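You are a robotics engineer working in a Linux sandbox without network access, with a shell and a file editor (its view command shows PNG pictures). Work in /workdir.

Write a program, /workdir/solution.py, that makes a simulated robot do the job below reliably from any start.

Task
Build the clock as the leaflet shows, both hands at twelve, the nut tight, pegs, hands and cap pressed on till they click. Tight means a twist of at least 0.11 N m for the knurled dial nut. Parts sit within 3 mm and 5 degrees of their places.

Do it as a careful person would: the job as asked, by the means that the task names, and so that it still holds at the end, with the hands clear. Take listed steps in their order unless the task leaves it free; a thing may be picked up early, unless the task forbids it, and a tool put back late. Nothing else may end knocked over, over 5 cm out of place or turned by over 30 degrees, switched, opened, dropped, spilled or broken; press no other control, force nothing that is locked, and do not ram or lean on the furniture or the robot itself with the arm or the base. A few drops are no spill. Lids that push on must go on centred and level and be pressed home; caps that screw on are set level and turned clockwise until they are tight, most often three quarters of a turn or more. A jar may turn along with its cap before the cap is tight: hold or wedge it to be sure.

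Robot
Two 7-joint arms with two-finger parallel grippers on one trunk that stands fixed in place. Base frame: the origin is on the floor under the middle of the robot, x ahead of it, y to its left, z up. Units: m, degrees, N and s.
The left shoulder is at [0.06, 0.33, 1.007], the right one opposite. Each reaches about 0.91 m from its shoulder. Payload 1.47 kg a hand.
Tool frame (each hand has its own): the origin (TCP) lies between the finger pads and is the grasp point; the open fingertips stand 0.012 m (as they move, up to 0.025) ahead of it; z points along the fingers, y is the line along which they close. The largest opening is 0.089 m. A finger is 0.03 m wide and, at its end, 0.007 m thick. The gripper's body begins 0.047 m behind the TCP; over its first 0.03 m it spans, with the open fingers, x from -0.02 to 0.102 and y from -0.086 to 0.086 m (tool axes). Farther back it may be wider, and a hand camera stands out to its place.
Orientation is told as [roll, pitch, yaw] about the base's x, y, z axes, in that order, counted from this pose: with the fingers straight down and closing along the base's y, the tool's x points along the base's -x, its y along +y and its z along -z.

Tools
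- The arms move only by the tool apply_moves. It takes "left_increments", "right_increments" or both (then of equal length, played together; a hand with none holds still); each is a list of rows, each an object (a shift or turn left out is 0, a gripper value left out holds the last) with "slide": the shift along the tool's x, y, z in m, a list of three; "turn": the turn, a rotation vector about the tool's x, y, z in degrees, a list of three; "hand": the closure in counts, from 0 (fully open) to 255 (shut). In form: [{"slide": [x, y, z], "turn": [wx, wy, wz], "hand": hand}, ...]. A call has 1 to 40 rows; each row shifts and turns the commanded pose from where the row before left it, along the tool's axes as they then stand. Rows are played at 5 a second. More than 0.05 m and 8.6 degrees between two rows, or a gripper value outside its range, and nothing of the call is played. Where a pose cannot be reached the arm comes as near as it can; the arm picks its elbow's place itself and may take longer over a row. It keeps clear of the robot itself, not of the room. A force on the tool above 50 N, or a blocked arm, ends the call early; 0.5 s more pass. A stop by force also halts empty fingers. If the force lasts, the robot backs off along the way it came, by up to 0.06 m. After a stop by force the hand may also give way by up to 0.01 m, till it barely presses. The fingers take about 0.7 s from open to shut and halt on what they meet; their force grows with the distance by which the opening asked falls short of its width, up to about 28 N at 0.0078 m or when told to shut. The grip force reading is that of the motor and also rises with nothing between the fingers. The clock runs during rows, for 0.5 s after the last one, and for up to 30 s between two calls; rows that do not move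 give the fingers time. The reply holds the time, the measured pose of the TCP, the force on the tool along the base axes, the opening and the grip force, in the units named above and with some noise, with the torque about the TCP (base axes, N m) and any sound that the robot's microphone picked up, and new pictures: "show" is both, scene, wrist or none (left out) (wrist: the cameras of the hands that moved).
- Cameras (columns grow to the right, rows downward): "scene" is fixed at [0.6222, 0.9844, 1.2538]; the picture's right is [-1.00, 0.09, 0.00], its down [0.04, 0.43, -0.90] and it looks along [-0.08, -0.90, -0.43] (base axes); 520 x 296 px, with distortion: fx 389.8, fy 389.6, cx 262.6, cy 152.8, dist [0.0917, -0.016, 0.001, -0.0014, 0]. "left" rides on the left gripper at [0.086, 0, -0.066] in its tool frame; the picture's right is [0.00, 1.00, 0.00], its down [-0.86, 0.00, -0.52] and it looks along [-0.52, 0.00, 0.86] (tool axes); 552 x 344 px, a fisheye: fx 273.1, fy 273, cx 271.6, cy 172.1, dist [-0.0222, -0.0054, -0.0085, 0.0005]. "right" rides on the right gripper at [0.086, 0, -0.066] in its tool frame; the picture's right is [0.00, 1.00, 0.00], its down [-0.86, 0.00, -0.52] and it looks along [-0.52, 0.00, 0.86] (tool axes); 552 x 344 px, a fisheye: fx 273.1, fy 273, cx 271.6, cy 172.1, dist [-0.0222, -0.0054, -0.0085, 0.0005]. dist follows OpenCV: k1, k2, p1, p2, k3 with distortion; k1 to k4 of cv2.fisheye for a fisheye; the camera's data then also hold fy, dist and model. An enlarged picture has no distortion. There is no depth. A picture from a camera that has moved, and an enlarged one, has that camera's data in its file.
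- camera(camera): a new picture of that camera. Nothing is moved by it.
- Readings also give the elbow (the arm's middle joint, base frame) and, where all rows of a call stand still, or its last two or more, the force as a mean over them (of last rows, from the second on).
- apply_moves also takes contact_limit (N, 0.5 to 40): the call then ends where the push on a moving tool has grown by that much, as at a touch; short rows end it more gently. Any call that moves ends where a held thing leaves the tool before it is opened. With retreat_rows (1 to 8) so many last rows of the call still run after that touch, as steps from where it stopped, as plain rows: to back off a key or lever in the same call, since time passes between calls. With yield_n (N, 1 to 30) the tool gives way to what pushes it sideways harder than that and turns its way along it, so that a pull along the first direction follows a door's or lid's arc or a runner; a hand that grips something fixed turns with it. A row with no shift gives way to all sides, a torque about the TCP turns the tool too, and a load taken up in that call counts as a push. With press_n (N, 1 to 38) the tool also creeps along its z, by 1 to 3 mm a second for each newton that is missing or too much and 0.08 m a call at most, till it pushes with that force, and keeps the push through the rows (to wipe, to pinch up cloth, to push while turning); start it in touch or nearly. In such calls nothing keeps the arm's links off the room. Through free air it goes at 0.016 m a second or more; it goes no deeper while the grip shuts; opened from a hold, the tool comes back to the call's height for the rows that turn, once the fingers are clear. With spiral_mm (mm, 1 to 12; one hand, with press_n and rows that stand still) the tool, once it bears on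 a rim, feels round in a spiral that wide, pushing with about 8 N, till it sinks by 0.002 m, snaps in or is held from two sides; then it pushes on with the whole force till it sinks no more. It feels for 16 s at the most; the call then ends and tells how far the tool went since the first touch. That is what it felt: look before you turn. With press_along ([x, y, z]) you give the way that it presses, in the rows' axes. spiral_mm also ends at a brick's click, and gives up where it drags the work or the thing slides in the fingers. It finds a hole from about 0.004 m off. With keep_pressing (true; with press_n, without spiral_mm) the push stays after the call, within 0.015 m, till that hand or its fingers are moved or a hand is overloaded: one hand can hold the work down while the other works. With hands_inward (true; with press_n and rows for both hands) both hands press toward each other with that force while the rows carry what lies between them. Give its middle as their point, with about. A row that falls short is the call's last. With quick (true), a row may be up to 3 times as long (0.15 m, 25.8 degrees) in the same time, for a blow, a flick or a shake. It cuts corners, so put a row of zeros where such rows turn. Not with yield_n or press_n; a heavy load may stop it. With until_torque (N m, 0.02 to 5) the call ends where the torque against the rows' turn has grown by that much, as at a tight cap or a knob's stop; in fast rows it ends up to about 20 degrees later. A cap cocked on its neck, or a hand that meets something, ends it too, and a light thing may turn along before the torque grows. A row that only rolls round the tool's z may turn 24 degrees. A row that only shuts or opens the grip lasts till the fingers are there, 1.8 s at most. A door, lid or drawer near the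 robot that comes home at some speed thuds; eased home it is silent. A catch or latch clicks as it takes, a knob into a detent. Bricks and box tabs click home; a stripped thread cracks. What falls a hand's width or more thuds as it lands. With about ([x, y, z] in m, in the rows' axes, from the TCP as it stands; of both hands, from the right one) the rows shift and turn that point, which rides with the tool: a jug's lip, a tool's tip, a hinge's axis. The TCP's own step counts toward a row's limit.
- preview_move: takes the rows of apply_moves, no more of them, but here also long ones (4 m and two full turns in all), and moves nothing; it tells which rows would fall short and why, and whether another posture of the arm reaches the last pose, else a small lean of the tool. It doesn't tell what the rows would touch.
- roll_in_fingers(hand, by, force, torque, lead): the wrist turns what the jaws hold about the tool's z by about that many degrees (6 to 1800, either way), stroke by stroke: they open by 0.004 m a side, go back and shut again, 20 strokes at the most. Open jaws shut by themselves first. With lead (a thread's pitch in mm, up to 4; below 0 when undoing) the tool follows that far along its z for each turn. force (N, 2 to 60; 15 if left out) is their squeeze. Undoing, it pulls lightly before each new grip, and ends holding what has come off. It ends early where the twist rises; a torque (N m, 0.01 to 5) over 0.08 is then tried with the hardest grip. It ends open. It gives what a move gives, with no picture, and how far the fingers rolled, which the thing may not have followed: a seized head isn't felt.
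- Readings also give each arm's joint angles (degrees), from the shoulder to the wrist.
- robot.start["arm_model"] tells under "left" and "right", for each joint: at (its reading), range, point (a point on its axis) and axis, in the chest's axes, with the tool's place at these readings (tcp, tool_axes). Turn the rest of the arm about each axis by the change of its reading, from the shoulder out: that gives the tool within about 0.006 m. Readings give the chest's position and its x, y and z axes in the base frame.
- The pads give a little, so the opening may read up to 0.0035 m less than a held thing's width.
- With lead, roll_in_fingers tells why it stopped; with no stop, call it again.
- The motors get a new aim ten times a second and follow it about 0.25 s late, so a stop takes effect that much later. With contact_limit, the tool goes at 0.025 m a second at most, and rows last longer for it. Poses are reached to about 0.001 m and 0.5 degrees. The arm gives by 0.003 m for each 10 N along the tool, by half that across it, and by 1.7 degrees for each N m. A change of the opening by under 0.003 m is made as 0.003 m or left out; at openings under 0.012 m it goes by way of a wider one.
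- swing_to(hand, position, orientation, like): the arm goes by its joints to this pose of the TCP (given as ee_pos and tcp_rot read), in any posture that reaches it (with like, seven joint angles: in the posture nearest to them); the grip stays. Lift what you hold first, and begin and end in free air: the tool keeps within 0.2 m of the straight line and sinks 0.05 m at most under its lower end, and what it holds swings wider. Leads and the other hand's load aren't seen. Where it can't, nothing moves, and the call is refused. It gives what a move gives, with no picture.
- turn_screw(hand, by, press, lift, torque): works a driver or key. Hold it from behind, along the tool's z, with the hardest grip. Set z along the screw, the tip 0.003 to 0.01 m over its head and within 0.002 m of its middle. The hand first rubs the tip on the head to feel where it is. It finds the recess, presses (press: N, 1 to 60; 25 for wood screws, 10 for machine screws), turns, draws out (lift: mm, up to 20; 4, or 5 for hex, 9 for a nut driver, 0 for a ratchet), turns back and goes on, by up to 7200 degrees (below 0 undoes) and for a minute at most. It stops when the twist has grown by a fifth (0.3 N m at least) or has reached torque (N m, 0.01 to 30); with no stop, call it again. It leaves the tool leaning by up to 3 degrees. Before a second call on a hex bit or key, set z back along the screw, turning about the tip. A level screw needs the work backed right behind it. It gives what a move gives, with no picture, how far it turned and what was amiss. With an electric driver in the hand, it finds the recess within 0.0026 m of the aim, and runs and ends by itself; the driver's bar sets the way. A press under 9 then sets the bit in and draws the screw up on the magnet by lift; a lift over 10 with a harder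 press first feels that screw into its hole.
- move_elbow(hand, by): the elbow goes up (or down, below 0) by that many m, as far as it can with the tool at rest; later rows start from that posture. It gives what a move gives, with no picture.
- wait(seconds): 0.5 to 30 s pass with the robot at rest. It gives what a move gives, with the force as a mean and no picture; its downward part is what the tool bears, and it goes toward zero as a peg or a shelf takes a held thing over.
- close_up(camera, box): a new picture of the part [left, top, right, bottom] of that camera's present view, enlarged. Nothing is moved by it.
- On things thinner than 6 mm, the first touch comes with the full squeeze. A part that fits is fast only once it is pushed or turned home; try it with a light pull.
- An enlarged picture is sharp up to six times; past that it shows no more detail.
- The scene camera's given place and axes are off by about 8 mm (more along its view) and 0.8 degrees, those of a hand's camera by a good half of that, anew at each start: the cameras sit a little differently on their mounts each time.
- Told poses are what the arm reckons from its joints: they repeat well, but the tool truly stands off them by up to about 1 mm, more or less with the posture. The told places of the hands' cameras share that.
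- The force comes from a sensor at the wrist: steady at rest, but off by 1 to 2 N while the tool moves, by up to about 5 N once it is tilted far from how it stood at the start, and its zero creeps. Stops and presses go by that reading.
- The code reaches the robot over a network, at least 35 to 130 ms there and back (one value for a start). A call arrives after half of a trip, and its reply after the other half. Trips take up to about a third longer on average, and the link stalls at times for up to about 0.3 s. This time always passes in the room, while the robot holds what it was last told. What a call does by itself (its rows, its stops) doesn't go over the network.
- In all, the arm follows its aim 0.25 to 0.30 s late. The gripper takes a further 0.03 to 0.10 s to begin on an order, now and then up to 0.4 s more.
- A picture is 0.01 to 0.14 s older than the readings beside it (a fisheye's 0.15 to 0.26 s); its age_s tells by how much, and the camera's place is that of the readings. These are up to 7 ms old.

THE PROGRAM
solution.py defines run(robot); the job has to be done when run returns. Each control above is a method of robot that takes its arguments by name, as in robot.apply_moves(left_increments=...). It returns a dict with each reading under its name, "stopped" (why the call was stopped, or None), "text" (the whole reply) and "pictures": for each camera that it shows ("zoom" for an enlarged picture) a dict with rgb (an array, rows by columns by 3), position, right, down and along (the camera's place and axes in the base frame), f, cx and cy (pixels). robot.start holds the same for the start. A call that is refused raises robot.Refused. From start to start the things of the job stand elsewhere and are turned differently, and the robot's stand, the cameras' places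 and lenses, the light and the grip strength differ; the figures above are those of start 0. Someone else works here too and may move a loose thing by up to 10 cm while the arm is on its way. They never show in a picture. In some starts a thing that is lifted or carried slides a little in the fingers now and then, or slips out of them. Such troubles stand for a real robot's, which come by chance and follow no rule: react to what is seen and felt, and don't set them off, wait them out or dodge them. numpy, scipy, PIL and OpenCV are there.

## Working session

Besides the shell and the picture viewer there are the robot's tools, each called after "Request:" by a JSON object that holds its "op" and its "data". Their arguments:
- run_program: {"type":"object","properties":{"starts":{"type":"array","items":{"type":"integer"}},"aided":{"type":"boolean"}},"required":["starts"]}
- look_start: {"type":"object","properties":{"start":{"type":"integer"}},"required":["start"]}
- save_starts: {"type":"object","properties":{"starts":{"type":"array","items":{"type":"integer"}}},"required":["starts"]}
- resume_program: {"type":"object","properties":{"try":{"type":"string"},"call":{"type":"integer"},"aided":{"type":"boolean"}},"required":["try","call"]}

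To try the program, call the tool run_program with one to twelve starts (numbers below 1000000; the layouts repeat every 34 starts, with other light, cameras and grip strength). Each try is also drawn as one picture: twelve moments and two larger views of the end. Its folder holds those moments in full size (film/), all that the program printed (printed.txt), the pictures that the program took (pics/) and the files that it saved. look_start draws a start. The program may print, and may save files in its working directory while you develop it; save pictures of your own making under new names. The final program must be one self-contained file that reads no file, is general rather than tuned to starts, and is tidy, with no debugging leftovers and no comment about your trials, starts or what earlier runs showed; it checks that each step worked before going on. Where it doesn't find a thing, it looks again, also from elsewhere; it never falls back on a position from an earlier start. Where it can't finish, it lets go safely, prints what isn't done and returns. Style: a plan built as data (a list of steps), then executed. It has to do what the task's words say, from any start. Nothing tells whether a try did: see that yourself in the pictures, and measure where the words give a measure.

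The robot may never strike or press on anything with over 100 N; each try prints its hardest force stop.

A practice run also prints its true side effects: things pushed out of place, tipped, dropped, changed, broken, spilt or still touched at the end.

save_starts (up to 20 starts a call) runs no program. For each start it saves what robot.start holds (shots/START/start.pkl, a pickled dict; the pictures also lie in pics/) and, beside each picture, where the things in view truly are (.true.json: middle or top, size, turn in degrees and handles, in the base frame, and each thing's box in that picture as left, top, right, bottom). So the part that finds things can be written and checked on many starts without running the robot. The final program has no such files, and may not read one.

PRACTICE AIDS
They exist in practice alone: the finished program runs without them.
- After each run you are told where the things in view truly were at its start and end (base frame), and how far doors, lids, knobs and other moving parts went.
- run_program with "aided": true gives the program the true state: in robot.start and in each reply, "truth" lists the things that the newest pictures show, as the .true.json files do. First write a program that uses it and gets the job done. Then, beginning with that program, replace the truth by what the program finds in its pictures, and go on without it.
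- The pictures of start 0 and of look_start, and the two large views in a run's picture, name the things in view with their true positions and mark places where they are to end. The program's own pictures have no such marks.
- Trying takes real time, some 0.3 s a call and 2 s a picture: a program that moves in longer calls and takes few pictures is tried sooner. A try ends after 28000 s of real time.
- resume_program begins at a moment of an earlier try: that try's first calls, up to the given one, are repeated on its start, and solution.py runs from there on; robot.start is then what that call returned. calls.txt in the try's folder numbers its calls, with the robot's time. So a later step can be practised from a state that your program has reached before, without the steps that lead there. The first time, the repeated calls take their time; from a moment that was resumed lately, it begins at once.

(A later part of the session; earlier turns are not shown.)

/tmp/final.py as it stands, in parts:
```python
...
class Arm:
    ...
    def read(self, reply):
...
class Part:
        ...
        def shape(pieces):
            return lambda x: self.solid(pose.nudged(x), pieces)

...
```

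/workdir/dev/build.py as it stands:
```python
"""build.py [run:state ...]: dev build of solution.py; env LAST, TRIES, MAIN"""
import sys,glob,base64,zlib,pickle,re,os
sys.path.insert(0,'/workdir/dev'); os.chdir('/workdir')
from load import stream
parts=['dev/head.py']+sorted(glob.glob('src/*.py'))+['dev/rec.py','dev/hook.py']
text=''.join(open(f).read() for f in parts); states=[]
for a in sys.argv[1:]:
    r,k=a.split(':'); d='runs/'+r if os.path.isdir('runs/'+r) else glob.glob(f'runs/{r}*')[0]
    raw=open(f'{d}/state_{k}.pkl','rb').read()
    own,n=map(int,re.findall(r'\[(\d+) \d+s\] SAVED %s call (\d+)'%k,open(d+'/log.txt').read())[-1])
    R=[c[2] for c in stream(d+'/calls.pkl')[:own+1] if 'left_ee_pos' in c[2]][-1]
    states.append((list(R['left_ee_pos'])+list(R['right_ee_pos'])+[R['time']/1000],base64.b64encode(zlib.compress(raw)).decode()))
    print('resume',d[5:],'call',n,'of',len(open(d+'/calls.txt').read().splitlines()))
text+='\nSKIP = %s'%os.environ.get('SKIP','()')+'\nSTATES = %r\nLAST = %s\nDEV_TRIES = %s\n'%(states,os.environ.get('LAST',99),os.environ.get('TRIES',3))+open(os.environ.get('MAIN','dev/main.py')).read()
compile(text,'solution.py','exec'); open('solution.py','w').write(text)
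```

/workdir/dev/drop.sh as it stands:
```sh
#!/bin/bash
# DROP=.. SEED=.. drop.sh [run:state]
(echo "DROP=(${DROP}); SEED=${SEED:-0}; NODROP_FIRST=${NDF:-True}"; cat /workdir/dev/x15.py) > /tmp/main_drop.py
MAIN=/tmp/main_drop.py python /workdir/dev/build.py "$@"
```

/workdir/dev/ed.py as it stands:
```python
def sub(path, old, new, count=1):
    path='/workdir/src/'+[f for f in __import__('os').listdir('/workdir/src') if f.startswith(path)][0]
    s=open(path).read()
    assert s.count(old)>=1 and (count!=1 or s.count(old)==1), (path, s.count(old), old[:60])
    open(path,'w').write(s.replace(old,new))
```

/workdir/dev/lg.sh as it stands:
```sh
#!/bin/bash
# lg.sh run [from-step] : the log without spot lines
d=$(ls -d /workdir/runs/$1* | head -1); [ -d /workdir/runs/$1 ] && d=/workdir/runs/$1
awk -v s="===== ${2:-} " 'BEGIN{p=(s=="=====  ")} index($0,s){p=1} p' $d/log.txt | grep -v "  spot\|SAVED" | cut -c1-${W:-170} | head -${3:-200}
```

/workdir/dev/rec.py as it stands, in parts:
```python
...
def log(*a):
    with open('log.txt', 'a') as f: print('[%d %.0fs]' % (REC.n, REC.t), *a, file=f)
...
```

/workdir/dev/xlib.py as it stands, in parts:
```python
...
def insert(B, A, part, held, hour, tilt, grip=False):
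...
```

```bash
cd /workdir; ls runs/053_start74/film; python - <<'EOF'
import glob,cv2,numpy as np
ims=[]
for d in sorted(glob.glob('runs/053*')):
    f=sorted(glob.glob(d+'/d*_clock.jpg'))[-1]
    im=cv2.imread(f); h,w=im.shape[:2]; s=min(h,w)
    im=im[(h-s)//2:(h+s)//2,(w-s)//2:(w+s)//2]
    im=cv2.resize(im,(330,330),interpolation=cv2.INTER_AREA); cv2.putText(im,d[-2:],(5,20),0,0.7,(0,0,255),2); ims.append(im)
cv2.imwrite('v/a.png',np.vstack([np.hstack(ims[i:i+4]) for i in range(0,12,4)]))
EOF
for d in runs/053*; do echo -n "${d: -2} "; awk '/===== 19/{p=1} p' $d/log.txt | grep "twists" | tail -1 | cut -d' ' -f3- | cut -c1-100| tr '\n' ' '; awk '/===== 20/{p=1} p' $d/log.txt | grep "sits" | sed 's/.*sits (\[\(.*\)\], \[.*, \(.*\)\]) \(.*\) .*/|\1 h\2 q\3/' | tr '\n' ' '; echo; done
```

```text
00_0s.png
01_70s.png
02_121s.png
03_237s.png
04_448s.png
05_687s.png
06_847s.png
07_1156s.png
08_1578s.png
09_2043s.png
10_2267s.png
11_2561s.png
74 twists [ 0.01 -0.01  0.03  0.1   0.1   0.11  0.12  0.14  0.16  0.16  0.16  0.18  0.17  0.2 ] |0.1, 0.4, 3.3 h0.5 q0.98 |-0.4, 0.3, 1.4 h0.2 q0.95 |-0.3, -0.1, 0.0 h0.0 q1.0 
75 twists [0.06 0.03 0.05 0.08 0.08 0.1  0.11 0.11 0.13 0.13 0.16 0.14 0.16 0.23] |0.3, -0.3, -1.1 h-0.1 q1.0 |0.1, -0.2, 1.0 h-0.1 q1.0 |0.1, -0.4, 0.3 h-0.0 q1.0 
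76 twists [0.08 0.11 0.12 0.1  0.13 0.13 0.13 0.16 0.15 0.16 0.18 0.16 0.19 0.21] |0.3, 0.3, 3.7 h-0.0 q0.87 |-0.1, 0.1, 1.5 h-0.0 q0.95 |0.0, 0.1, 0.2 h0.1 q1.0 
77 twists [0.12 0.18 0.2  0.2  0.2 ] |0.1, -0.3, 3.0 h0.9 q0.96 |-0.1, -0.3, 0.6 h-0.1 q0.97 |-0.3, -0.5, 0.2 h0.1 q1.0 
78 twists [0.15 0.16 0.16 0.21 0.21] |0.3, 0.2, 0.6 h0.5 q0.99 |0.3, -0.1, 1.0 h-0.0 q0.97 |0.2, -0.3, 0.3 h0.1 q1.0 
79 twists [-0.01  0.07  0.1   0.12  0.    0.14  0.16  0.15  0.13  0.13  0.17  0.13  0.14  0.19] |-0.6, -0.8, 3.3 h0.8 q0.95 |-0.7, -0.8, 4.5 h-0.2 q1.0 |-0.5, -0.7, 0.1 h-0.1 q1.0 
80 twists [0.07 0.07 0.08 0.1  0.1  0.1  0.14 0.1  0.16 0.16 0.18 0.16 0.1  0.16] |0.0, 0.2, 0.3 h0.6 q0.78 |0.0, 0.0, 0.9 h0.3 q0.97 |-0.2, 0.0, 0.1 h0.1 q1.0 
81 twists [0.16 0.17 0.2  0.21 0.19] |-0.3, 0.0, 3.1 h-2.7 q0.89 |-0.3, 0.0, 0.1 h-0.3 q0.98 |-0.4, 0.1, 0.2 h0.1 q1.0 
82 twists [0.09 0.08 0.1  0.12 0.14 0.12 0.14 0.15 0.18 0.19 0.19 0.18 0.15 0.1 ] |-0.2, 0.2, 0.4 h0.6 q1.0 |-0.3, 0.2, 0.6 h-0.3 q1.0 |-0.4, 0.2, 0.2 h-0.0 q1.0 
83 twists [0.16 0.18 0.18 0.19 0.14 0.21 0.18 0.2 ] |-0.1, 0.0, 3.3 h1.4 q0.98 |-0.3, 0.4, 0.4 h-0.0 q0.97 |-0.2, 0.2, 0.2 h0.0 q1.0 
84 twists [0.04 0.02 0.03 0.08 0.12 0.12 0.12 0.15 0.15 0.14 0.16 0.15 0.16 0.18] |0.8, -0.1, -1.6 h-0.1 q0.75 |-0.1, 0.0, 1.1 h-0.1 q0.93 |-0.1, 0.0, 0.3 h0.1 q1.0 
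85 twists [0.05 0.05 0.09 0.08 0.1  0.1  0.15 0.16 0.14 0.16 0.15 0.17 0.16 0.16] |0.2, -0.3, 3.6 h-0.1 q0.94 |0.2, -0.4, 1.3 h-0.1 q0.98 |-0.1, -0.5, 0.3 h0.1 q1.0 
```

View /workdir/v/a.png

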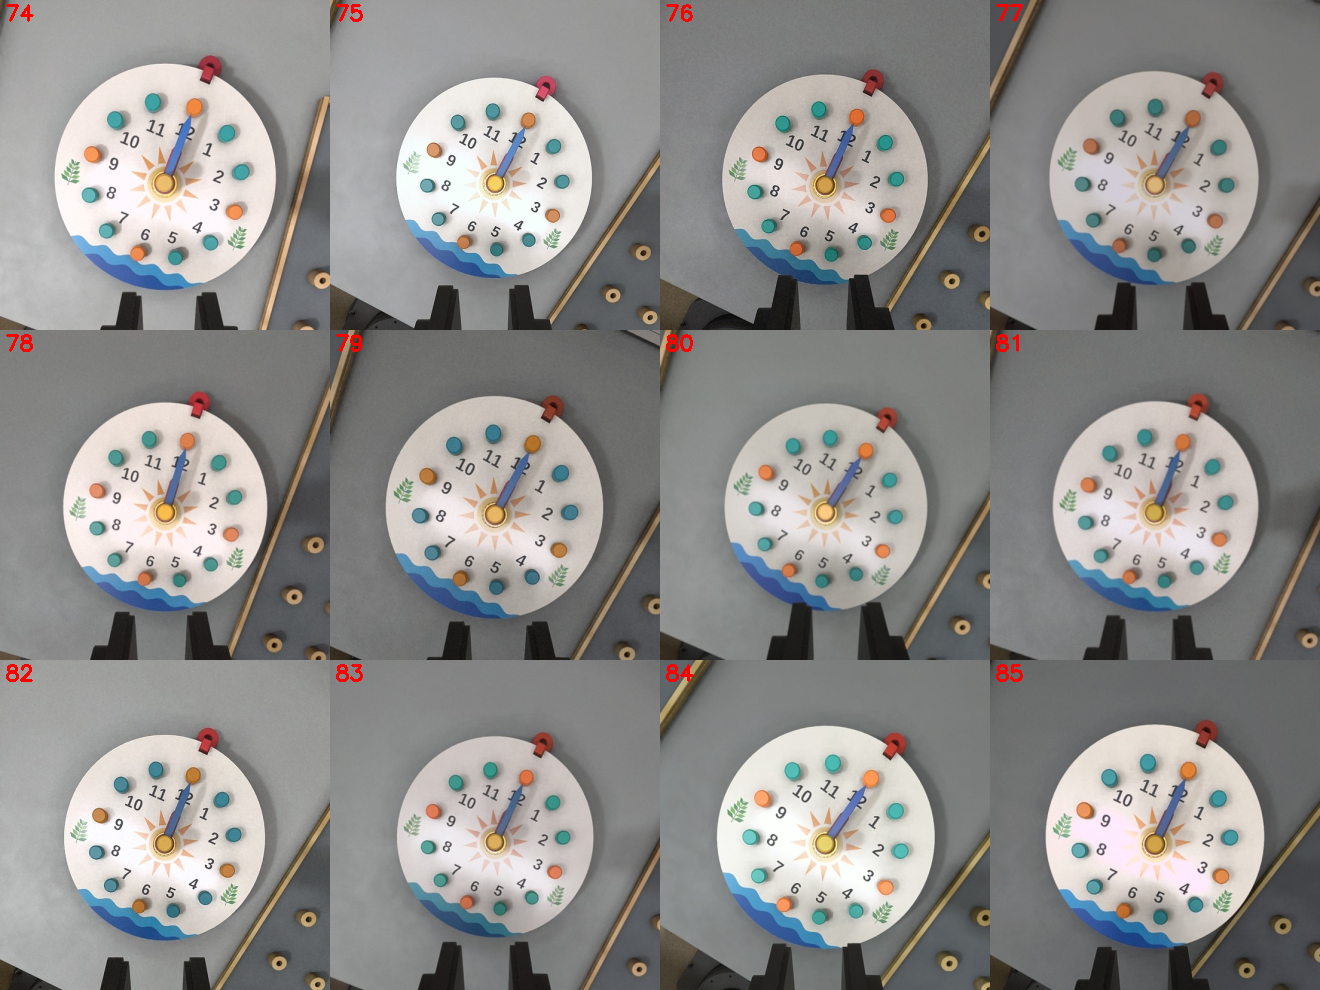

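```bash
cd /workdir; W=130 dev/lg.sh 053_start74 19 48; echo; W=130 dev/lg.sh 053_start85 19 30
```

```text
[1245 1694s] ===== 19 screw the nut tight cpu 48
[1273 1730s] inspect nut ([833.2, -484.3, 737.1], [2.1, -1.0, -2.2]) tilt 2 0.89 28.3
[1276 1734s] close [-0.2, 0.3, 0.0] 0.75 w 21.3 cost 0.30 ([-14.5, 0.0, 26.8], [-152.4, 53.1, -43.5])
[1280 1740s] picked [0.3, -0.1, 0.3] w 20.8 [1.  2.3 0.7] 28.0
[1281 1742s] weight [-0.1 -0.1  0.5]
[1286 1748s] shaft [-0.5, -1.3, 0.0] 0.66
[1287 1748s] in hand [-0.1, 0.0, 0.0] [0.  1.7 0.3] 0.81
[1292 1757s] feel [0.0, 0.0, 0.0] [0.5, 0.2, 4.9] through 4.7
[1297 1763s] feel [0.7, 0.4, 0.0] [0.0, 0.1, 5.1] through 4.7
[1302 1768s] feel [0.0, 0.8, 0.0] [0.3, -0.2, 5.1] through 4.7
[1307 1774s] feel [-0.7, 0.4, 0.0] [0.5, -0.3, 5.1] through 4.7
[1311 1779s] feel [-0.7, -0.4, 0.0] [0.7, 0.1, 5.1] through 4.7
[1316 1784s] feel [0.0, -0.8, 0.0] [0.2, -0.4, 5.3] through 4.7
[1322 1791s] feel [0.7, -0.4, 0.0] [0.2, -0.4, 5.2] through 4.7
[1327 1796s] feel [1.5, 0.4, 0.0] [-0.1, 0.3, 5.1] through 4.7
[1330 1799s] feel [1.1, 1.1, 0.0] [0.1, -0.2, 5.1] through 4.7
[1336 1806s] feel [0.4, 1.5, 0.0] [0.7, 0.1, 5.0] through 4.7
[1338 1808s] feel [-0.4, 1.5, 0.0] [0.5, 0.3, 5.1] through 4.7
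[1340 1811s] feel [-1.1, 1.1, 0.0] [0.4, 0.1, 5.0] through 4.7
[1345 1816s] feel [-1.5, 0.4, 0.0] [0.5, 0.2, 5.1] through 4.7
[1350 1822s] feel [-1.5, -0.4, 0.0] [0.1, -0.5, 5.2] through 4.7
[1356 1829s] feel [-1.1, -1.1, 0.0] [0.9, -0.8, 5.1] through 4.7
[1361 1834s] feel [-0.4, -1.5, 0.0] [0.1, -0.5, 5.1] through 4.7
[1366 1840s] feel [0.4, -1.5, 0.0] [-0.1, 0.0, 5.3] through 4.7
[1372 1846s] feel [1.1, -1.1, 0.0] [0.1, 0.3, 5.1] through 4.7
[1378 1853s] feel [1.5, -0.4, 0.0] [-0.1, -0.9, 5.2] through 4.7
[1378 1853s] TROUBLE the nut does not go into place
[1386 1862s] clock right [0.0, -2.1, 0.0] 1.84
[1387 1862s] sits ([0.1, -0.2, 0.1], [0.0, 0.0, -0.1]) 1.0 8.4
[1389 1864s] clock right [-0.1, 0.2, 0.0] 1.81
[1395 1874s] face 0.4
[1398 1878s] TROUBLE the nut is not in the fingers
[1440 1926s] inspect nut ([729.8, -376.5, 745.4], [-0.2, -0.6, -4.1]) tilt 1 0.69 5.3
[1451 1938s] inspect nut ([718.8, -326.0, 745.6], [0.1, -1.0, -0.0]) tilt 1 0.67 5.6
[1462 1950s] inspect nut ([672.9, -388.7, 746.9], [-1.6, 0.2, 1.8]) tilt 2 0.63 6.3
[1473 1962s] inspect nut ([652.1, -287.4, 745.5], [0.4, -1.0, -4.3]) tilt 1 0.69 5.5
[1490 1982s] inspect nut ([758.0, -338.5, 742.5], [-129.3, -2.6, -123.0]) tilt 93 0.25 14.3
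[1504 2001s] inspect nut ([716.9, -69.8, 765.1], [0.4, 0.6, 1.6]) tilt 1 0.74 12.1
[1507 2005s] close [-0.2, -1.0, 0.0] 0.77 w 21.3 cost 0.45 ([-14.5, 0.0, 26.8], [134.0, 85.6, 38.8])
[1512 2012s] picked [-0.4, 0.3, 0.6] w 21.2 [-0.4  2.1  3.7] 27.9
[1513 2014s] weight [-0.1  0.   0.5]
[1518 2020s] shaft [1.1, 0.3, 0.0] 0.67
[1519 2020s] in hand [-0.2, 0.0, 0.0] [-0.1  0.2 -0. ] 0.77
[1523 2027s] feel [0.0, 0.0, 0.0] [-0.4, 0.2, 14.9] through 4.7
[1525 2030s] feel [0.7, 0.4, 0.0] [-0.2, 0.1, 15.4] through 4.7
[1528 2033s] feel [0.0, 0.8, 0.0] [-0.1, 0.0, 14.7] through 4.7
[1531 2037s] feel [-0.7, 0.4, 0.0] [0.0, 0.3, 5.9] through 4.7
[1534 2041s] feel [-0.7, -0.4, 0.0] [-0.1, 0.5, 5.2] through 4.7

[1211 1686s] ===== 19 screw the nut tight cpu 49
[1227 1706s] inspect nut ([627.0, -368.4, 743.0], [1.4, -0.1, -0.4]) tilt 1 0.9 27.8
[1230 1710s] close [0.1, 0.0, 0.0] 0.75 w 21.0 cost 0.00 ([-14.5, 0.0, 26.8], [-170.8, 4.5, -48.8])
[1235 1717s] picked [-1.0, -0.5, -0.3] w 21.2 [-0.9 -0.6 -0.4] 27.7
[1236 1719s] weight [0.3 0.  0.3]
[1239 1723s] TROUBLE stopped (right hand): the held thing left the tool; the commanded pose is now the measured one
[1247 1732s] clock right [0.1, 0.0, 0.0] 2.02
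[1248 1732s] sits ([0.3, -0.2, 0.1], [0.0, 0.0, 0.1]) 1.0 3.5
[1250 1734s] clock right [0.0, 0.0, 0.0] 2.03
[1256 1745s] face -2.4
[1258 1748s] TROUBLE the nut is not in the fingers
[1288 1784s] inspect nut ([645.5, -190.8, 742.5], [1.7, -1.0, -1.3]) tilt 2 0.83 27.1
[1291 1789s] close [0.2, -0.3, 0.0] 0.77 w 21.0 cost 0.45 ([-14.5, 0.0, 26.8], [-158.4, 42.1, -44.7])
[1295 1795s] picked [0.6, 0.1, -0.3] w 20.9 [-1.3  0.1 -0.1] 27.8
[1296 1797s] weight [-0.1 -0.1  0.2]
[1301 1804s] shaft [-0.1, -0.1, 0.0] 0.56
[1302 1804s] in hand [0.0, -0.1, 0.1] [0.1 0.3 0.2] 0.67
[1305 1812s] feel [0.0, 0.0, 0.0] [0.6, 0.4, 1.6] through 4.6
[1311 1819s] clock right [0.0, 0.0, 0.0] 2.03
[1312 1819s] sits ([0.2, 0.0, -0.2], [-0.0, 0.0, -0.1]) 0.93 4.8
[1314 1821s] clock right [-0.2, -0.1, 0.0] 1.98
[1320 1832s] face -2.2
[1324 1841s] stroke 6 False False [-0.04  0.01  0.04] [0.7, 0.9, -0.9]
[1332 1858s] stroke 6 False False [-0.11  0.09  0.04] [0.7, 0.9, 0.6]
[1340 1874s] stroke 6 False False [-0.13  0.03  0.02] [0.8, 1.0, -0.9]
[1347 1889s] stroke 6 False False [-0.08  0.05  0.03] [0.9, 0.7, -0.3]
[1355 1906s] stroke 6 False False [-0.15  0.12  0.03] [0.9, 0.7, 0.2]
[1363 1922s] stroke 6 False False [ 0.02 -0.04  0.03] [0.4, 1.3, -0.7]
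[1370 1938s] stroke 6 False False [-0.04 -0.11  0.02] [0.9, 1.1, -0.4]
[1378 1954s] stroke 6 False False [-0.2   0.06  0.02] [0.5, 1.0, 0.0]
```

```bash
cd /workdir; grep -v "  spot\|SAVED" runs/053_start78/log.txt | grep -B12 -A22 "was blocked" | cut -c1-150
```

```text
[418 540s] inspect orange peg ([712.6, -432.9, 750.9], [-104.3, -36.7, -105.4]) tilt 89 0.95 40.3
[421 544s] close [0.3, -0.2, 0.0] 1.0 w 4.8 cost 0.38 ([18.5, 0.0, 19.8], [-0.0, 90.6, -0.0])
[426 551s] picked [0.3, -0.2, -0.1] w 4.8 [-0.4 -0.1 -0.2] 26.4
[427 552s] weight [-0.5  0.1  0.6]
[433 561s] in hand [0.3, 0.0, 0.0] [-0.1 -0.1  0. ] 1.0
[438 569s] meet [589.8, -227.6, 842.6] [0.7, 0.0, 0.0] 1.0 tilt 35 [ -22.4   31.3    9.7  115.3   73.5   66.5 -175.5] [ 26.9  58.2   3.7  75.8 -79.7 -
[440 573s] taken [-0.7, 0.0, 0.2] w 12.4 [-0.5 -1.  -1.2]
[446 582s] REFUSED swing_to it found no way there; nothing moved
[450 588s] hole [[-0.3, -0.3, 0.0]]
[451 588s] in hand [0.0, 0.0, 0.0] [-0.   0.3  0. ] 0.99
[453 591s] face 1.9
[459 598s] feel [0.0, 0.0, 0.0] [0.1, -0.1, 11.5] through 13.2
[473 618s] TROUBLE stopped in row 4 (left hand): the arm was blocked; the commanded pose is now the measured one
[482 630s] clock left [-0.8, 0.6, 0.0] -0.11
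[483 630s] sits ([-0.9, 1.0, 9.3], [-0.0, -0.0, -0.3]) 0.9 25.8
[491 645s] fingertips tilt 10 height 2.5
[500 657s] press 0:-0 2:-0 4:0.5 6:1.4 7:1.7 8:4.1 10:4.3 13:4.9 14:5.1 16:5.6 18:6.2 20:6.5 22:7 24:7.1 0:-0 3:0.2 6:0.4 9:0.5 11:0.6 14:1 16:1.9 19:
[506 664s] clock right [0.1, -0.7, 0.0] -0.14
[507 664s] sits ([-0.6, 1.5, 8.7], [-0.0, -0.0, -0.1]) 0.91 25.6
[507 664s] ===== 8 press an orange peg in at 6 cpu 22
[521 679s] inspect orange peg ([731.1, -367.1, 751.5], [-97.0, -45.5, -97.6]) tilt 90 0.94 40.6
[521 679s] relocate  gap 2.4
[527 687s] close [0.5, -0.8, 0.0] 1.0 w 22.1 cost 0.94 ([-10.5, -0.1, 20.1], [91.0, 52.5, -90.5])
[531 693s] picked [-0.1, 0.2, -0.4] w 22.4 [-0.3 -0.1 -0.9] 28.2
[532 695s] weight [-0.2  0.   0.2]
[537 704s] laid [702.4, -418.5, 752.6] worth 6.4 [0.5, -0.1, -1.2]
[551 720s] inspect orange peg ([707.6, -420.6, 751.2], [-87.5, -53.3, -89.9]) tilt 88 0.92 40.5
[554 725s] close [0.2, -0.6, 0.0] 0.98 w 4.8 cost 0.38 ([18.5, 0.0, 19.8], [-0.1, 91.5, -0.1])
[557 730s] picked [-0.2, 0.3, 0.5] w 4.8 [-0.3 -0.1 -0.5] 26.1
[558 732s] weight [0.5 0.  0.4]
[564 740s] in hand [0.7, 0.1, 0.0] [-0.2 -1.   0. ] 1.0
[569 747s] meet [590.6, -227.6, 843.4] [0.6, -0.2, 0.0] 0.99 tilt 30 [ -20.4   29.1    8.3  116.9   74.5   64.2 -175.4] [ 27.2  56.1   3.8  77.3 -81.3
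[571 751s] taken [0.3, 0.3, -0.1] w 12.4 [-2.  -0.6 -1.7]
[577 761s] REFUSED swing_to it found no way there; nothing moved
[581 766s] hole [[-0.5, 0.3, 0.0]]
```

```bash
cd /workdir; cat > dev/q16.py <<'EOF'
import glob,re,sys,collections,numpy as np
D=collections.defaultdict(list)
for d in sorted(sum([glob.glob('/workdir/runs/%s*'%r) for r in sys.argv[1:]],[])):
    try: L=open(d+'/log.txt').read().splitlines()
    except: continue
    k=1;step=-1
    for l in L:
        m=re.search(r'===== (\d+)',l)
        if m: step=int(m[1])
        if 'calibrated' in l: k=float(l.split()[-1])*1000
        m=re.search(r'feel \[.*\] \[.*, (.*)\] through (.*)',l)
        if m and not 6<=step<18: D[step].append((float(m[1])/k,float(m[2])/k,d[-11:]))
for s in sorted(D):
    h=np.array([x[0] for x in D[s]]); t=np.array([x[1] for x in D[s]])
    if s==22: h=h-t; t=t*0
    c=collections.Counter(np.round(h).astype(int).tolist())
    print(s,'through %.1f'%np.median(t),' '.join('%d:%d'%kv for kv in sorted(c.items())))
EOF
python dev/q16.py 043 044 046 047 053; grep -h "^\[.*face" runs/053*/log.txt | awk '{print int($4+100.5)-100}' | sort -n | uniq -c | tr '\n' ' '
```

```text
3 through 4.3 1:13 2:24 3:10 4:3 5:1
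4 through 9.0 -1:6 0:18 1:21 2:3 3:1
5 through 1.9 -1:7 0:64 1:15
18 through 2.5 -1:2 0:23 1:4 2:1 3:4 4:3 5:1
19 through 4.2 0:2 1:7 2:12 3:7 4:9 5:27 6:1 13:2 14:1
20 through 5.5 0:3 1:18 2:6 3:2 4:1 5:1 6:24 7:15 8:1
21 through 9.0 0:1 1:2 2:13 3:10 4:2 5:1 6:1 8:1 10:1 11:1 12:15 13:9 14:5
22 through 0.0 -2:22 -1:6 0:10 1:49 2:6
      1 -3      12 -2      88 -1      38 0      16 1       3 2 
```

```bash
cd /workdir; grep -v "  spot\|SAVED" runs/053_start82/log.txt | grep -B8 -A40 -m1 "cannot be gripped" | cut -c1-130
```

```text
[1292 1793s] in hand [0.2, -0.1, 0.2] [-0.5 -0.9 -0. ] 0.79
[1294 1797s] face 0.1
[1300 1804s] feel [0.0, 0.0, 0.0] [0.6, 0.1, 9.9] through 11.3
[1311 1820s] press 0:-0 3:0.1 5:0.8 8:1.5 8:4.2 12:4.3 15:4.7 17:5 20:5.4 22:6.1 24:6.6 20:11.7 [-1.9, -0.3, -11.7] True
[1318 1829s] clock right [-1.6, -1.2, 0.0] 1.85
[1319 1829s] sits ([-1.2, -1.3, 6.8], [0.0, -0.0, 0.4]) 0.64 26.2
[1319 1829s] ===== 17 press a teal peg in at 11 cpu 52
[1342 1858s] inspect teal peg ([734.5, -103.0, 737.3], [78.6, -63.8, 77.6]) tilt 91 0.79 30.8
[1342 1858s] TROUBLE the teal peg cannot be gripped
[1349 1867s] clock right [0.0, 0.3, 0.0] 1.86
[1350 1867s] sits ([0.0, 0.0, 0.0], [0.0, 0.0, 0.0]) 0.0 0.0
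[1373 1894s] inspect teal peg ([734.3, -103.0, 737.3], [78.8, -63.6, 77.6]) tilt 91 0.78 30.4
[1373 1894s] relocate  gap -1.2
[1379 1905s] close [0.3, 0.0, 0.0] 0.92 w 12.0 cost 1.17 ([-15.5, 0.0, 22.8], [-0.0, 94.2, -0.0])
[1383 1910s] TROUBLE something is in the way of the teal peg
[1391 1921s] clock right [-0.4, -0.1, 0.0] 2.11
[1392 1921s] sits ([0.0, 0.0, 0.0], [0.0, 0.0, 0.0]) 0.0 0.0
[1403 1934s] inspect teal peg ([734.4, -102.9, 736.9], [78.6, -63.4, 77.9]) tilt 90 0.8 31.3
[1403 1934s] TROUBLE the teal peg cannot be gripped
[1410 1942s] clock right [0.1, -0.4, 0.0] 2.12
[1411 1942s] sits ([0.0, 0.0, 0.0], [0.0, 0.0, 0.0]) 0.0 0.0
[1459 2001s] inspect teal peg ([734.5, -103.0, 736.9], [78.6, -63.5, 77.8]) tilt 91 0.8 31.5
[1459 2001s] TROUBLE the teal peg cannot be gripped
[1466 2009s] clock right [0.1, 0.4, 0.0] 2.15
[1467 2009s] sits ([0.0, 0.0, 0.0], [0.0, 0.0, 0.0]) 0.0 0.0
[1515 2067s] inspect teal peg ([734.4, -103.0, 737.2], [78.7, -63.4, 77.8]) tilt 91 0.8 31.4
[1515 2067s] relocate  gap -2.9
[1521 2075s] close [-0.2, -0.1, 0.0] 0.96 w 22.4 cost 1.02 ([-9.2, 0.7, 21.3], [-62.4, 64.5, 50.2])
[1525 2080s] TROUBLE something is in the way of the teal peg
[1533 2090s] clock right [-4.5, 0.9, 0.0] 1.65
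[1534 2090s] sits ([0.0, 0.0, 0.0], [0.0, 0.0, 0.0]) 0.0 0.0
[1545 2103s] inspect teal peg ([734.5, -103.1, 737.4], [78.4, -63.5, 77.7]) tilt 91 0.88 35.1
[1545 2103s] relocate  gap -0.8
[1551 2111s] close [0.0, -0.1, 0.0] 0.99 w 21.8 cost 1.30 ([-7.0, 0.1, 23.9], [-50.2, 69.0, 40.2])
[1556 2119s] picked [0.6, 1.0, -0.3] w 22.0 [1.7 2.2 1.5] 28.0
[1557 2121s] weight [ 0.  -0.1  0. ]
[1562 2131s] laid [666.4, -350.5, 743.0] worth 7.3 [0.7, -0.1, 0.1]
[1576 2149s] inspect teal peg ([667.4, -350.6, 742.5], [101.3, -41.4, 101.3]) tilt 90 0.95 39.3
[1579 2153s] close [0.0, 0.3, 0.0] 1.0 w 4.7 cost 0.38 ([18.5, 0.0, 19.9], [0.1, 90.0, 0.1])
[1582 2158s] picked [-0.1, 0.1, 0.2] w 4.9 [1.6 2.6 0.3] 25.8
[1583 2160s] weight [0.  0.1 0.2]
[1590 2171s] in hand [-0.6, 0.0, 0.0] [-0.   0.4 -0. ] 0.99
[1595 2179s] meet [589.6, -204.1, 832.9] [-0.1, -0.4, 0.0] 0.99 tilt 30 [ -29.4   31.6   21.8  117.9   72.5   56.4 -175.1] [ 24.5 
[1597 2182s] taken [-0.2, -0.1, -0.4] w 12.2 [-1.7  4.6  2.3]
[1603 2192s] REFUSED swing_to it found no way there; nothing moved
[1607 2197s] hole [[-0.9, 0.3, 0.0]]
[1608 2197s] in hand [-0.3, 0.0, -0.2] [-0.1 -0.1 -0. ] 0.89
[1610 2201s] face -1.2
[1613 2205s] feel [0.0, 0.0, 0.0] [0.3, 0.0, 8.5] through 10.0
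```

```bash
cd /workdir; ls runs/053_start82/ | grep -E "d13[3-9]|d15[0-6]" | tr '\n' ' '; python - <<'EOF'
import cv2,glob,numpy as np
fs=[glob.glob('/workdir/runs/053_start82/d%04d*'%n)[0] for n in (1349,1342,1379)]
cv2.imwrite('/workdir/v/a.png',np.hstack([cv2.resize(cv2.imread(f),(420,420)) for f in fs]))
EOF
grep -v "  spot\|SAVED" runs/053_start82/log.txt | grep -B4 "left the tool" | cut -c1-110
```

```text
d1331_over.jpg d1342_inspect.jpg d1349_clock.jpg d1350_sits.jpg d1353_over.jpg d1356_over.jpg d1359_over.jpg d1362_over.jpg d1373_inspect.jpg d1379_close.jpg d1391_clock.jpg d1392_sits.jpg d1515_inspect.jpg d1521_close.jpg d1533_clock.jpg d1534_sits.jpg d1545_inspect.jpg d1551_close.jpg [443 616s] inspect orange peg ([603.9, -183.1, 747.3], [-33.1, -86.6, -32.5]) tilt 91 0.95 38.3
[446 622s] close [0.2, -0.4, 0.0] 1.0 w 4.7 cost 0.38 ([18.5, 0.0, 19.9], [0.0, 89.0, 0.0])
[451 629s] picked [-0.4, 0.2, 0.2] w 4.9 [1.4 0.6 0. ] 26.0
[452 631s] weight [ 0.1 -0.2  0.2]
[456 636s] TROUBLE stopped (right hand): the held thing left the tool; the commanded pose is now the measured 
--
[648 894s] inspect teal peg ([665.8, -352.9, 742.4], [100.7, -42.6, 100.1]) tilt 90 0.94 39.4
[651 898s] close [-0.5, 0.4, 0.0] 1.0 w 4.7 cost 0.38 ([18.5, 0.0, 19.9], [0.0, 89.6, 0.0])
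[654 903s] picked [-0.4, 0.4, 0.0] w 4.9 [1.5 0.8 0.1] 25.8
[655 905s] weight [0.2 0.  0.1]
[657 908s] TROUBLE stopped in row 4 (right hand): the held thing left the tool; the commanded pose is now the 
--
[724 1002s] in hand [-0.3, 0.0, 0.0] [ 0.1  0.9 -0. ] 0.98
[729 1009s] meet [590.2, -209.1, 832.4] [0.4, -0.1, 0.0] 1.0 tilt 30 [ -30.6   32.    22.5  117.6   71.7   56.
[731 1012s] taken [-0.2, -0.3, 0.5] w 12.2 [-1.4  4.4  1.3]
[737 1022s] REFUSED swing_to it found no way there; nothing moved
[739 1024s] TROUBLE stopped (left hand): the held thing left the tool; the commanded pose is now the measured 
```

View /workdir/v/a.png

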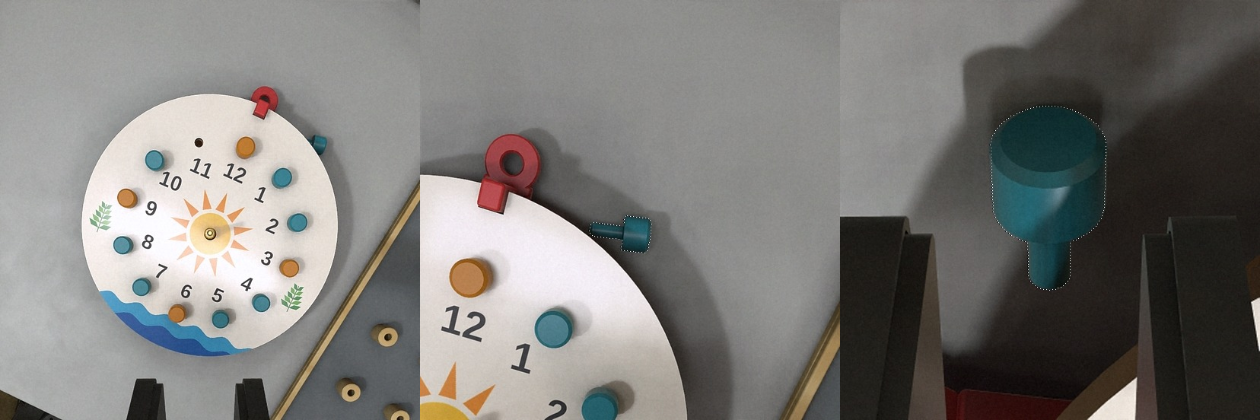

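```bash
cd /workdir; cat > dev/q17.py <<'EOF'
import glob,re,sys,collections
for d in sorted(sum([glob.glob('/workdir/runs/%s*'%r) for r in sys.argv[1:]],[])):
    try: L=open(d+'/log.txt').read().splitlines()
    except: continue
    out=[];picks=0;step=0;last=''
    for l in L:
        m=re.search(r'===== (\d+)',l)
        if m: step=int(m[1])
        if re.search(r'\] (picked|taken|dial grip)',l): picks+=1; t0=float(l.split()[1][:-2])
        if 'left the tool' in l: out.append('s%d/p%d/%ds%s'%(step,picks,float(l.split()[1][:-2])-t0,'L' if '(left' in l else ''))
    print(d[-11:],picks,step,' '.join(out)) if out else None
EOF
python dev/q17.py 03 04 053; ls runs | wc -l
```

```text
043_start15 6 7 s4/p2/17sL
043_start17 34 22 s17/p26/75s
044_start11 3 4 s3/p1/2sL
044_start13 47 22 s6/p5/6s s6/p10/15s s6/p11/2s s9/p16/6s s14/p30/3s s16/p38/3s
044_start16 3 4 s3/p1/1sL s4/p3/17sL
044_start18 28 17 s15/p22/15s
044_start19 2 4 s4/p2/17sL
046_start38 42 22 s12/p17/5s s17/p34/5s
046_start39 35 22 s13/p18/3s s13/p19/8s
046_start44 40 22 s16/p28/85s
046_start49 3 4 s4/p3/17sL
046_start50 37 19 s11/p16/4s s15/p29/4s s19/p37/4s
046_start53 32 18 s4/p2/6sL
047_start69 12 22 s4/p4/24sL
047_start70 15 22 s21/p12/6s
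047_start72 14 22 s18/p6/2sL s18/p6/2sL
049_start72 0 0 s0/p0/-849sL
053_start78 45 22 s7/p6/5s s11/p18/4s s13/p26/7s s17/p37/11s
053_start79 37 22 s14/p20/8s
053_start80 33 22 s14/p16/7s
053_start81 43 22 s13/p21/6s s13/p21/6s s15/p27/3s s15/p28/5s s15/p30/4s
053_start82 41 22 s8/p10/7s s10/p15/5s s10/p18/12sL
053_start84 41 22 s12/p16/7s s13/p20/7s s17/p34/9s
053_start85 32 22 s19/p28/6s
129
```

```bash
cd /workdir; cp -r src /tmp/src_053; cat > /tmp/e.py <<'EOF'
import sys; sys.path.insert(0,'/workdir/dev')
from ed import sub
sub('f', "Nut, 29.0, 1.0, 4.2", "Nut, 29.0, 1.0, 5.5")
EOF
python /tmp/e.py; W=130 dev/lg.sh 053_start74 19 70 | tail -22;  DROP=3,4,18,19,20,21,22 SEED=1 TRIES=6 SKIP="range(6,18)" dev/drop.sh
```

```text
[1536 2043s] feel [0.0, -0.8, 0.0] [-0.3, -0.3, 5.8] through 4.7
[1541 2048s] feel [0.7, -0.4, 0.0] [-0.1, 0.6, 6.1] through 4.7
[1547 2055s] feel [1.5, 0.4, 0.0] [-0.3, 0.2, 4.7] through 4.7
[1551 2059s] feel [1.1, 1.1, 0.0] [0.3, -0.1, 6.0] through 4.7
[1553 2061s] feel [0.4, 1.5, 0.0] [0.3, -0.2, 5.8] through 4.7
[1558 2067s] feel [-0.4, 1.5, 0.0] [0.2, -0.6, 5.6] through 4.7
[1563 2072s] feel [-1.1, 1.1, 0.0] [-0.3, -0.5, 1.7] through 4.7
[1569 2079s] clock right [1.2, 0.6, 0.0] 1.54
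[1570 2079s] sits ([-0.7, 0.5, -0.4], [-0.0, -0.0, -0.4]) 1.0 16.9
[1572 2081s] clock right [0.2, 0.1, 0.0] 1.54
[1577 2091s] face 0.4
[1582 2100s] stroke 8 False False [-0.2   0.2  -0.02] [-0.5, 1.1, -0.9]
[1589 2115s] stroke 8 False False [-0.14  0.3  -0.01] [-0.1, 0.8, 0.3]
[1597 2131s] stroke 8 False False [-0.17  0.22 -0.02] [-0.2, 1.0, 0.0]
[1604 2146s] stroke 8 False False [-0.17  0.25 -0.02] [0.1, 0.9, -0.2]
[1612 2162s] stroke 8 False False [-0.19  0.31 -0.01] [0.1, 0.2, 0.0]
[1620 2178s] stroke 8 False False [-0.15  0.29 -0.01] [0.2, 1.0, -0.5]
[1628 2194s] stroke 8 False False [-0.2   0.25 -0.01] [0.6, 0.4, -0.1]
[1636 2210s] stroke 8 False False [-0.16  0.31 -0.05] [0.4, 0.8, 0.4]
[1644 2225s] stroke 8 False False [-0.17  0.28 -0.03] [0.6, 0.9, 1.2]
[1651 2240s] stroke 8 False False [-0.16  0.32 -0.02] [0.5, 0.9, -0.4]
[1659 2256s] stroke 8 False False [-0.09  0.2   0.  ] [0.3, 1.1, 0.2]
```

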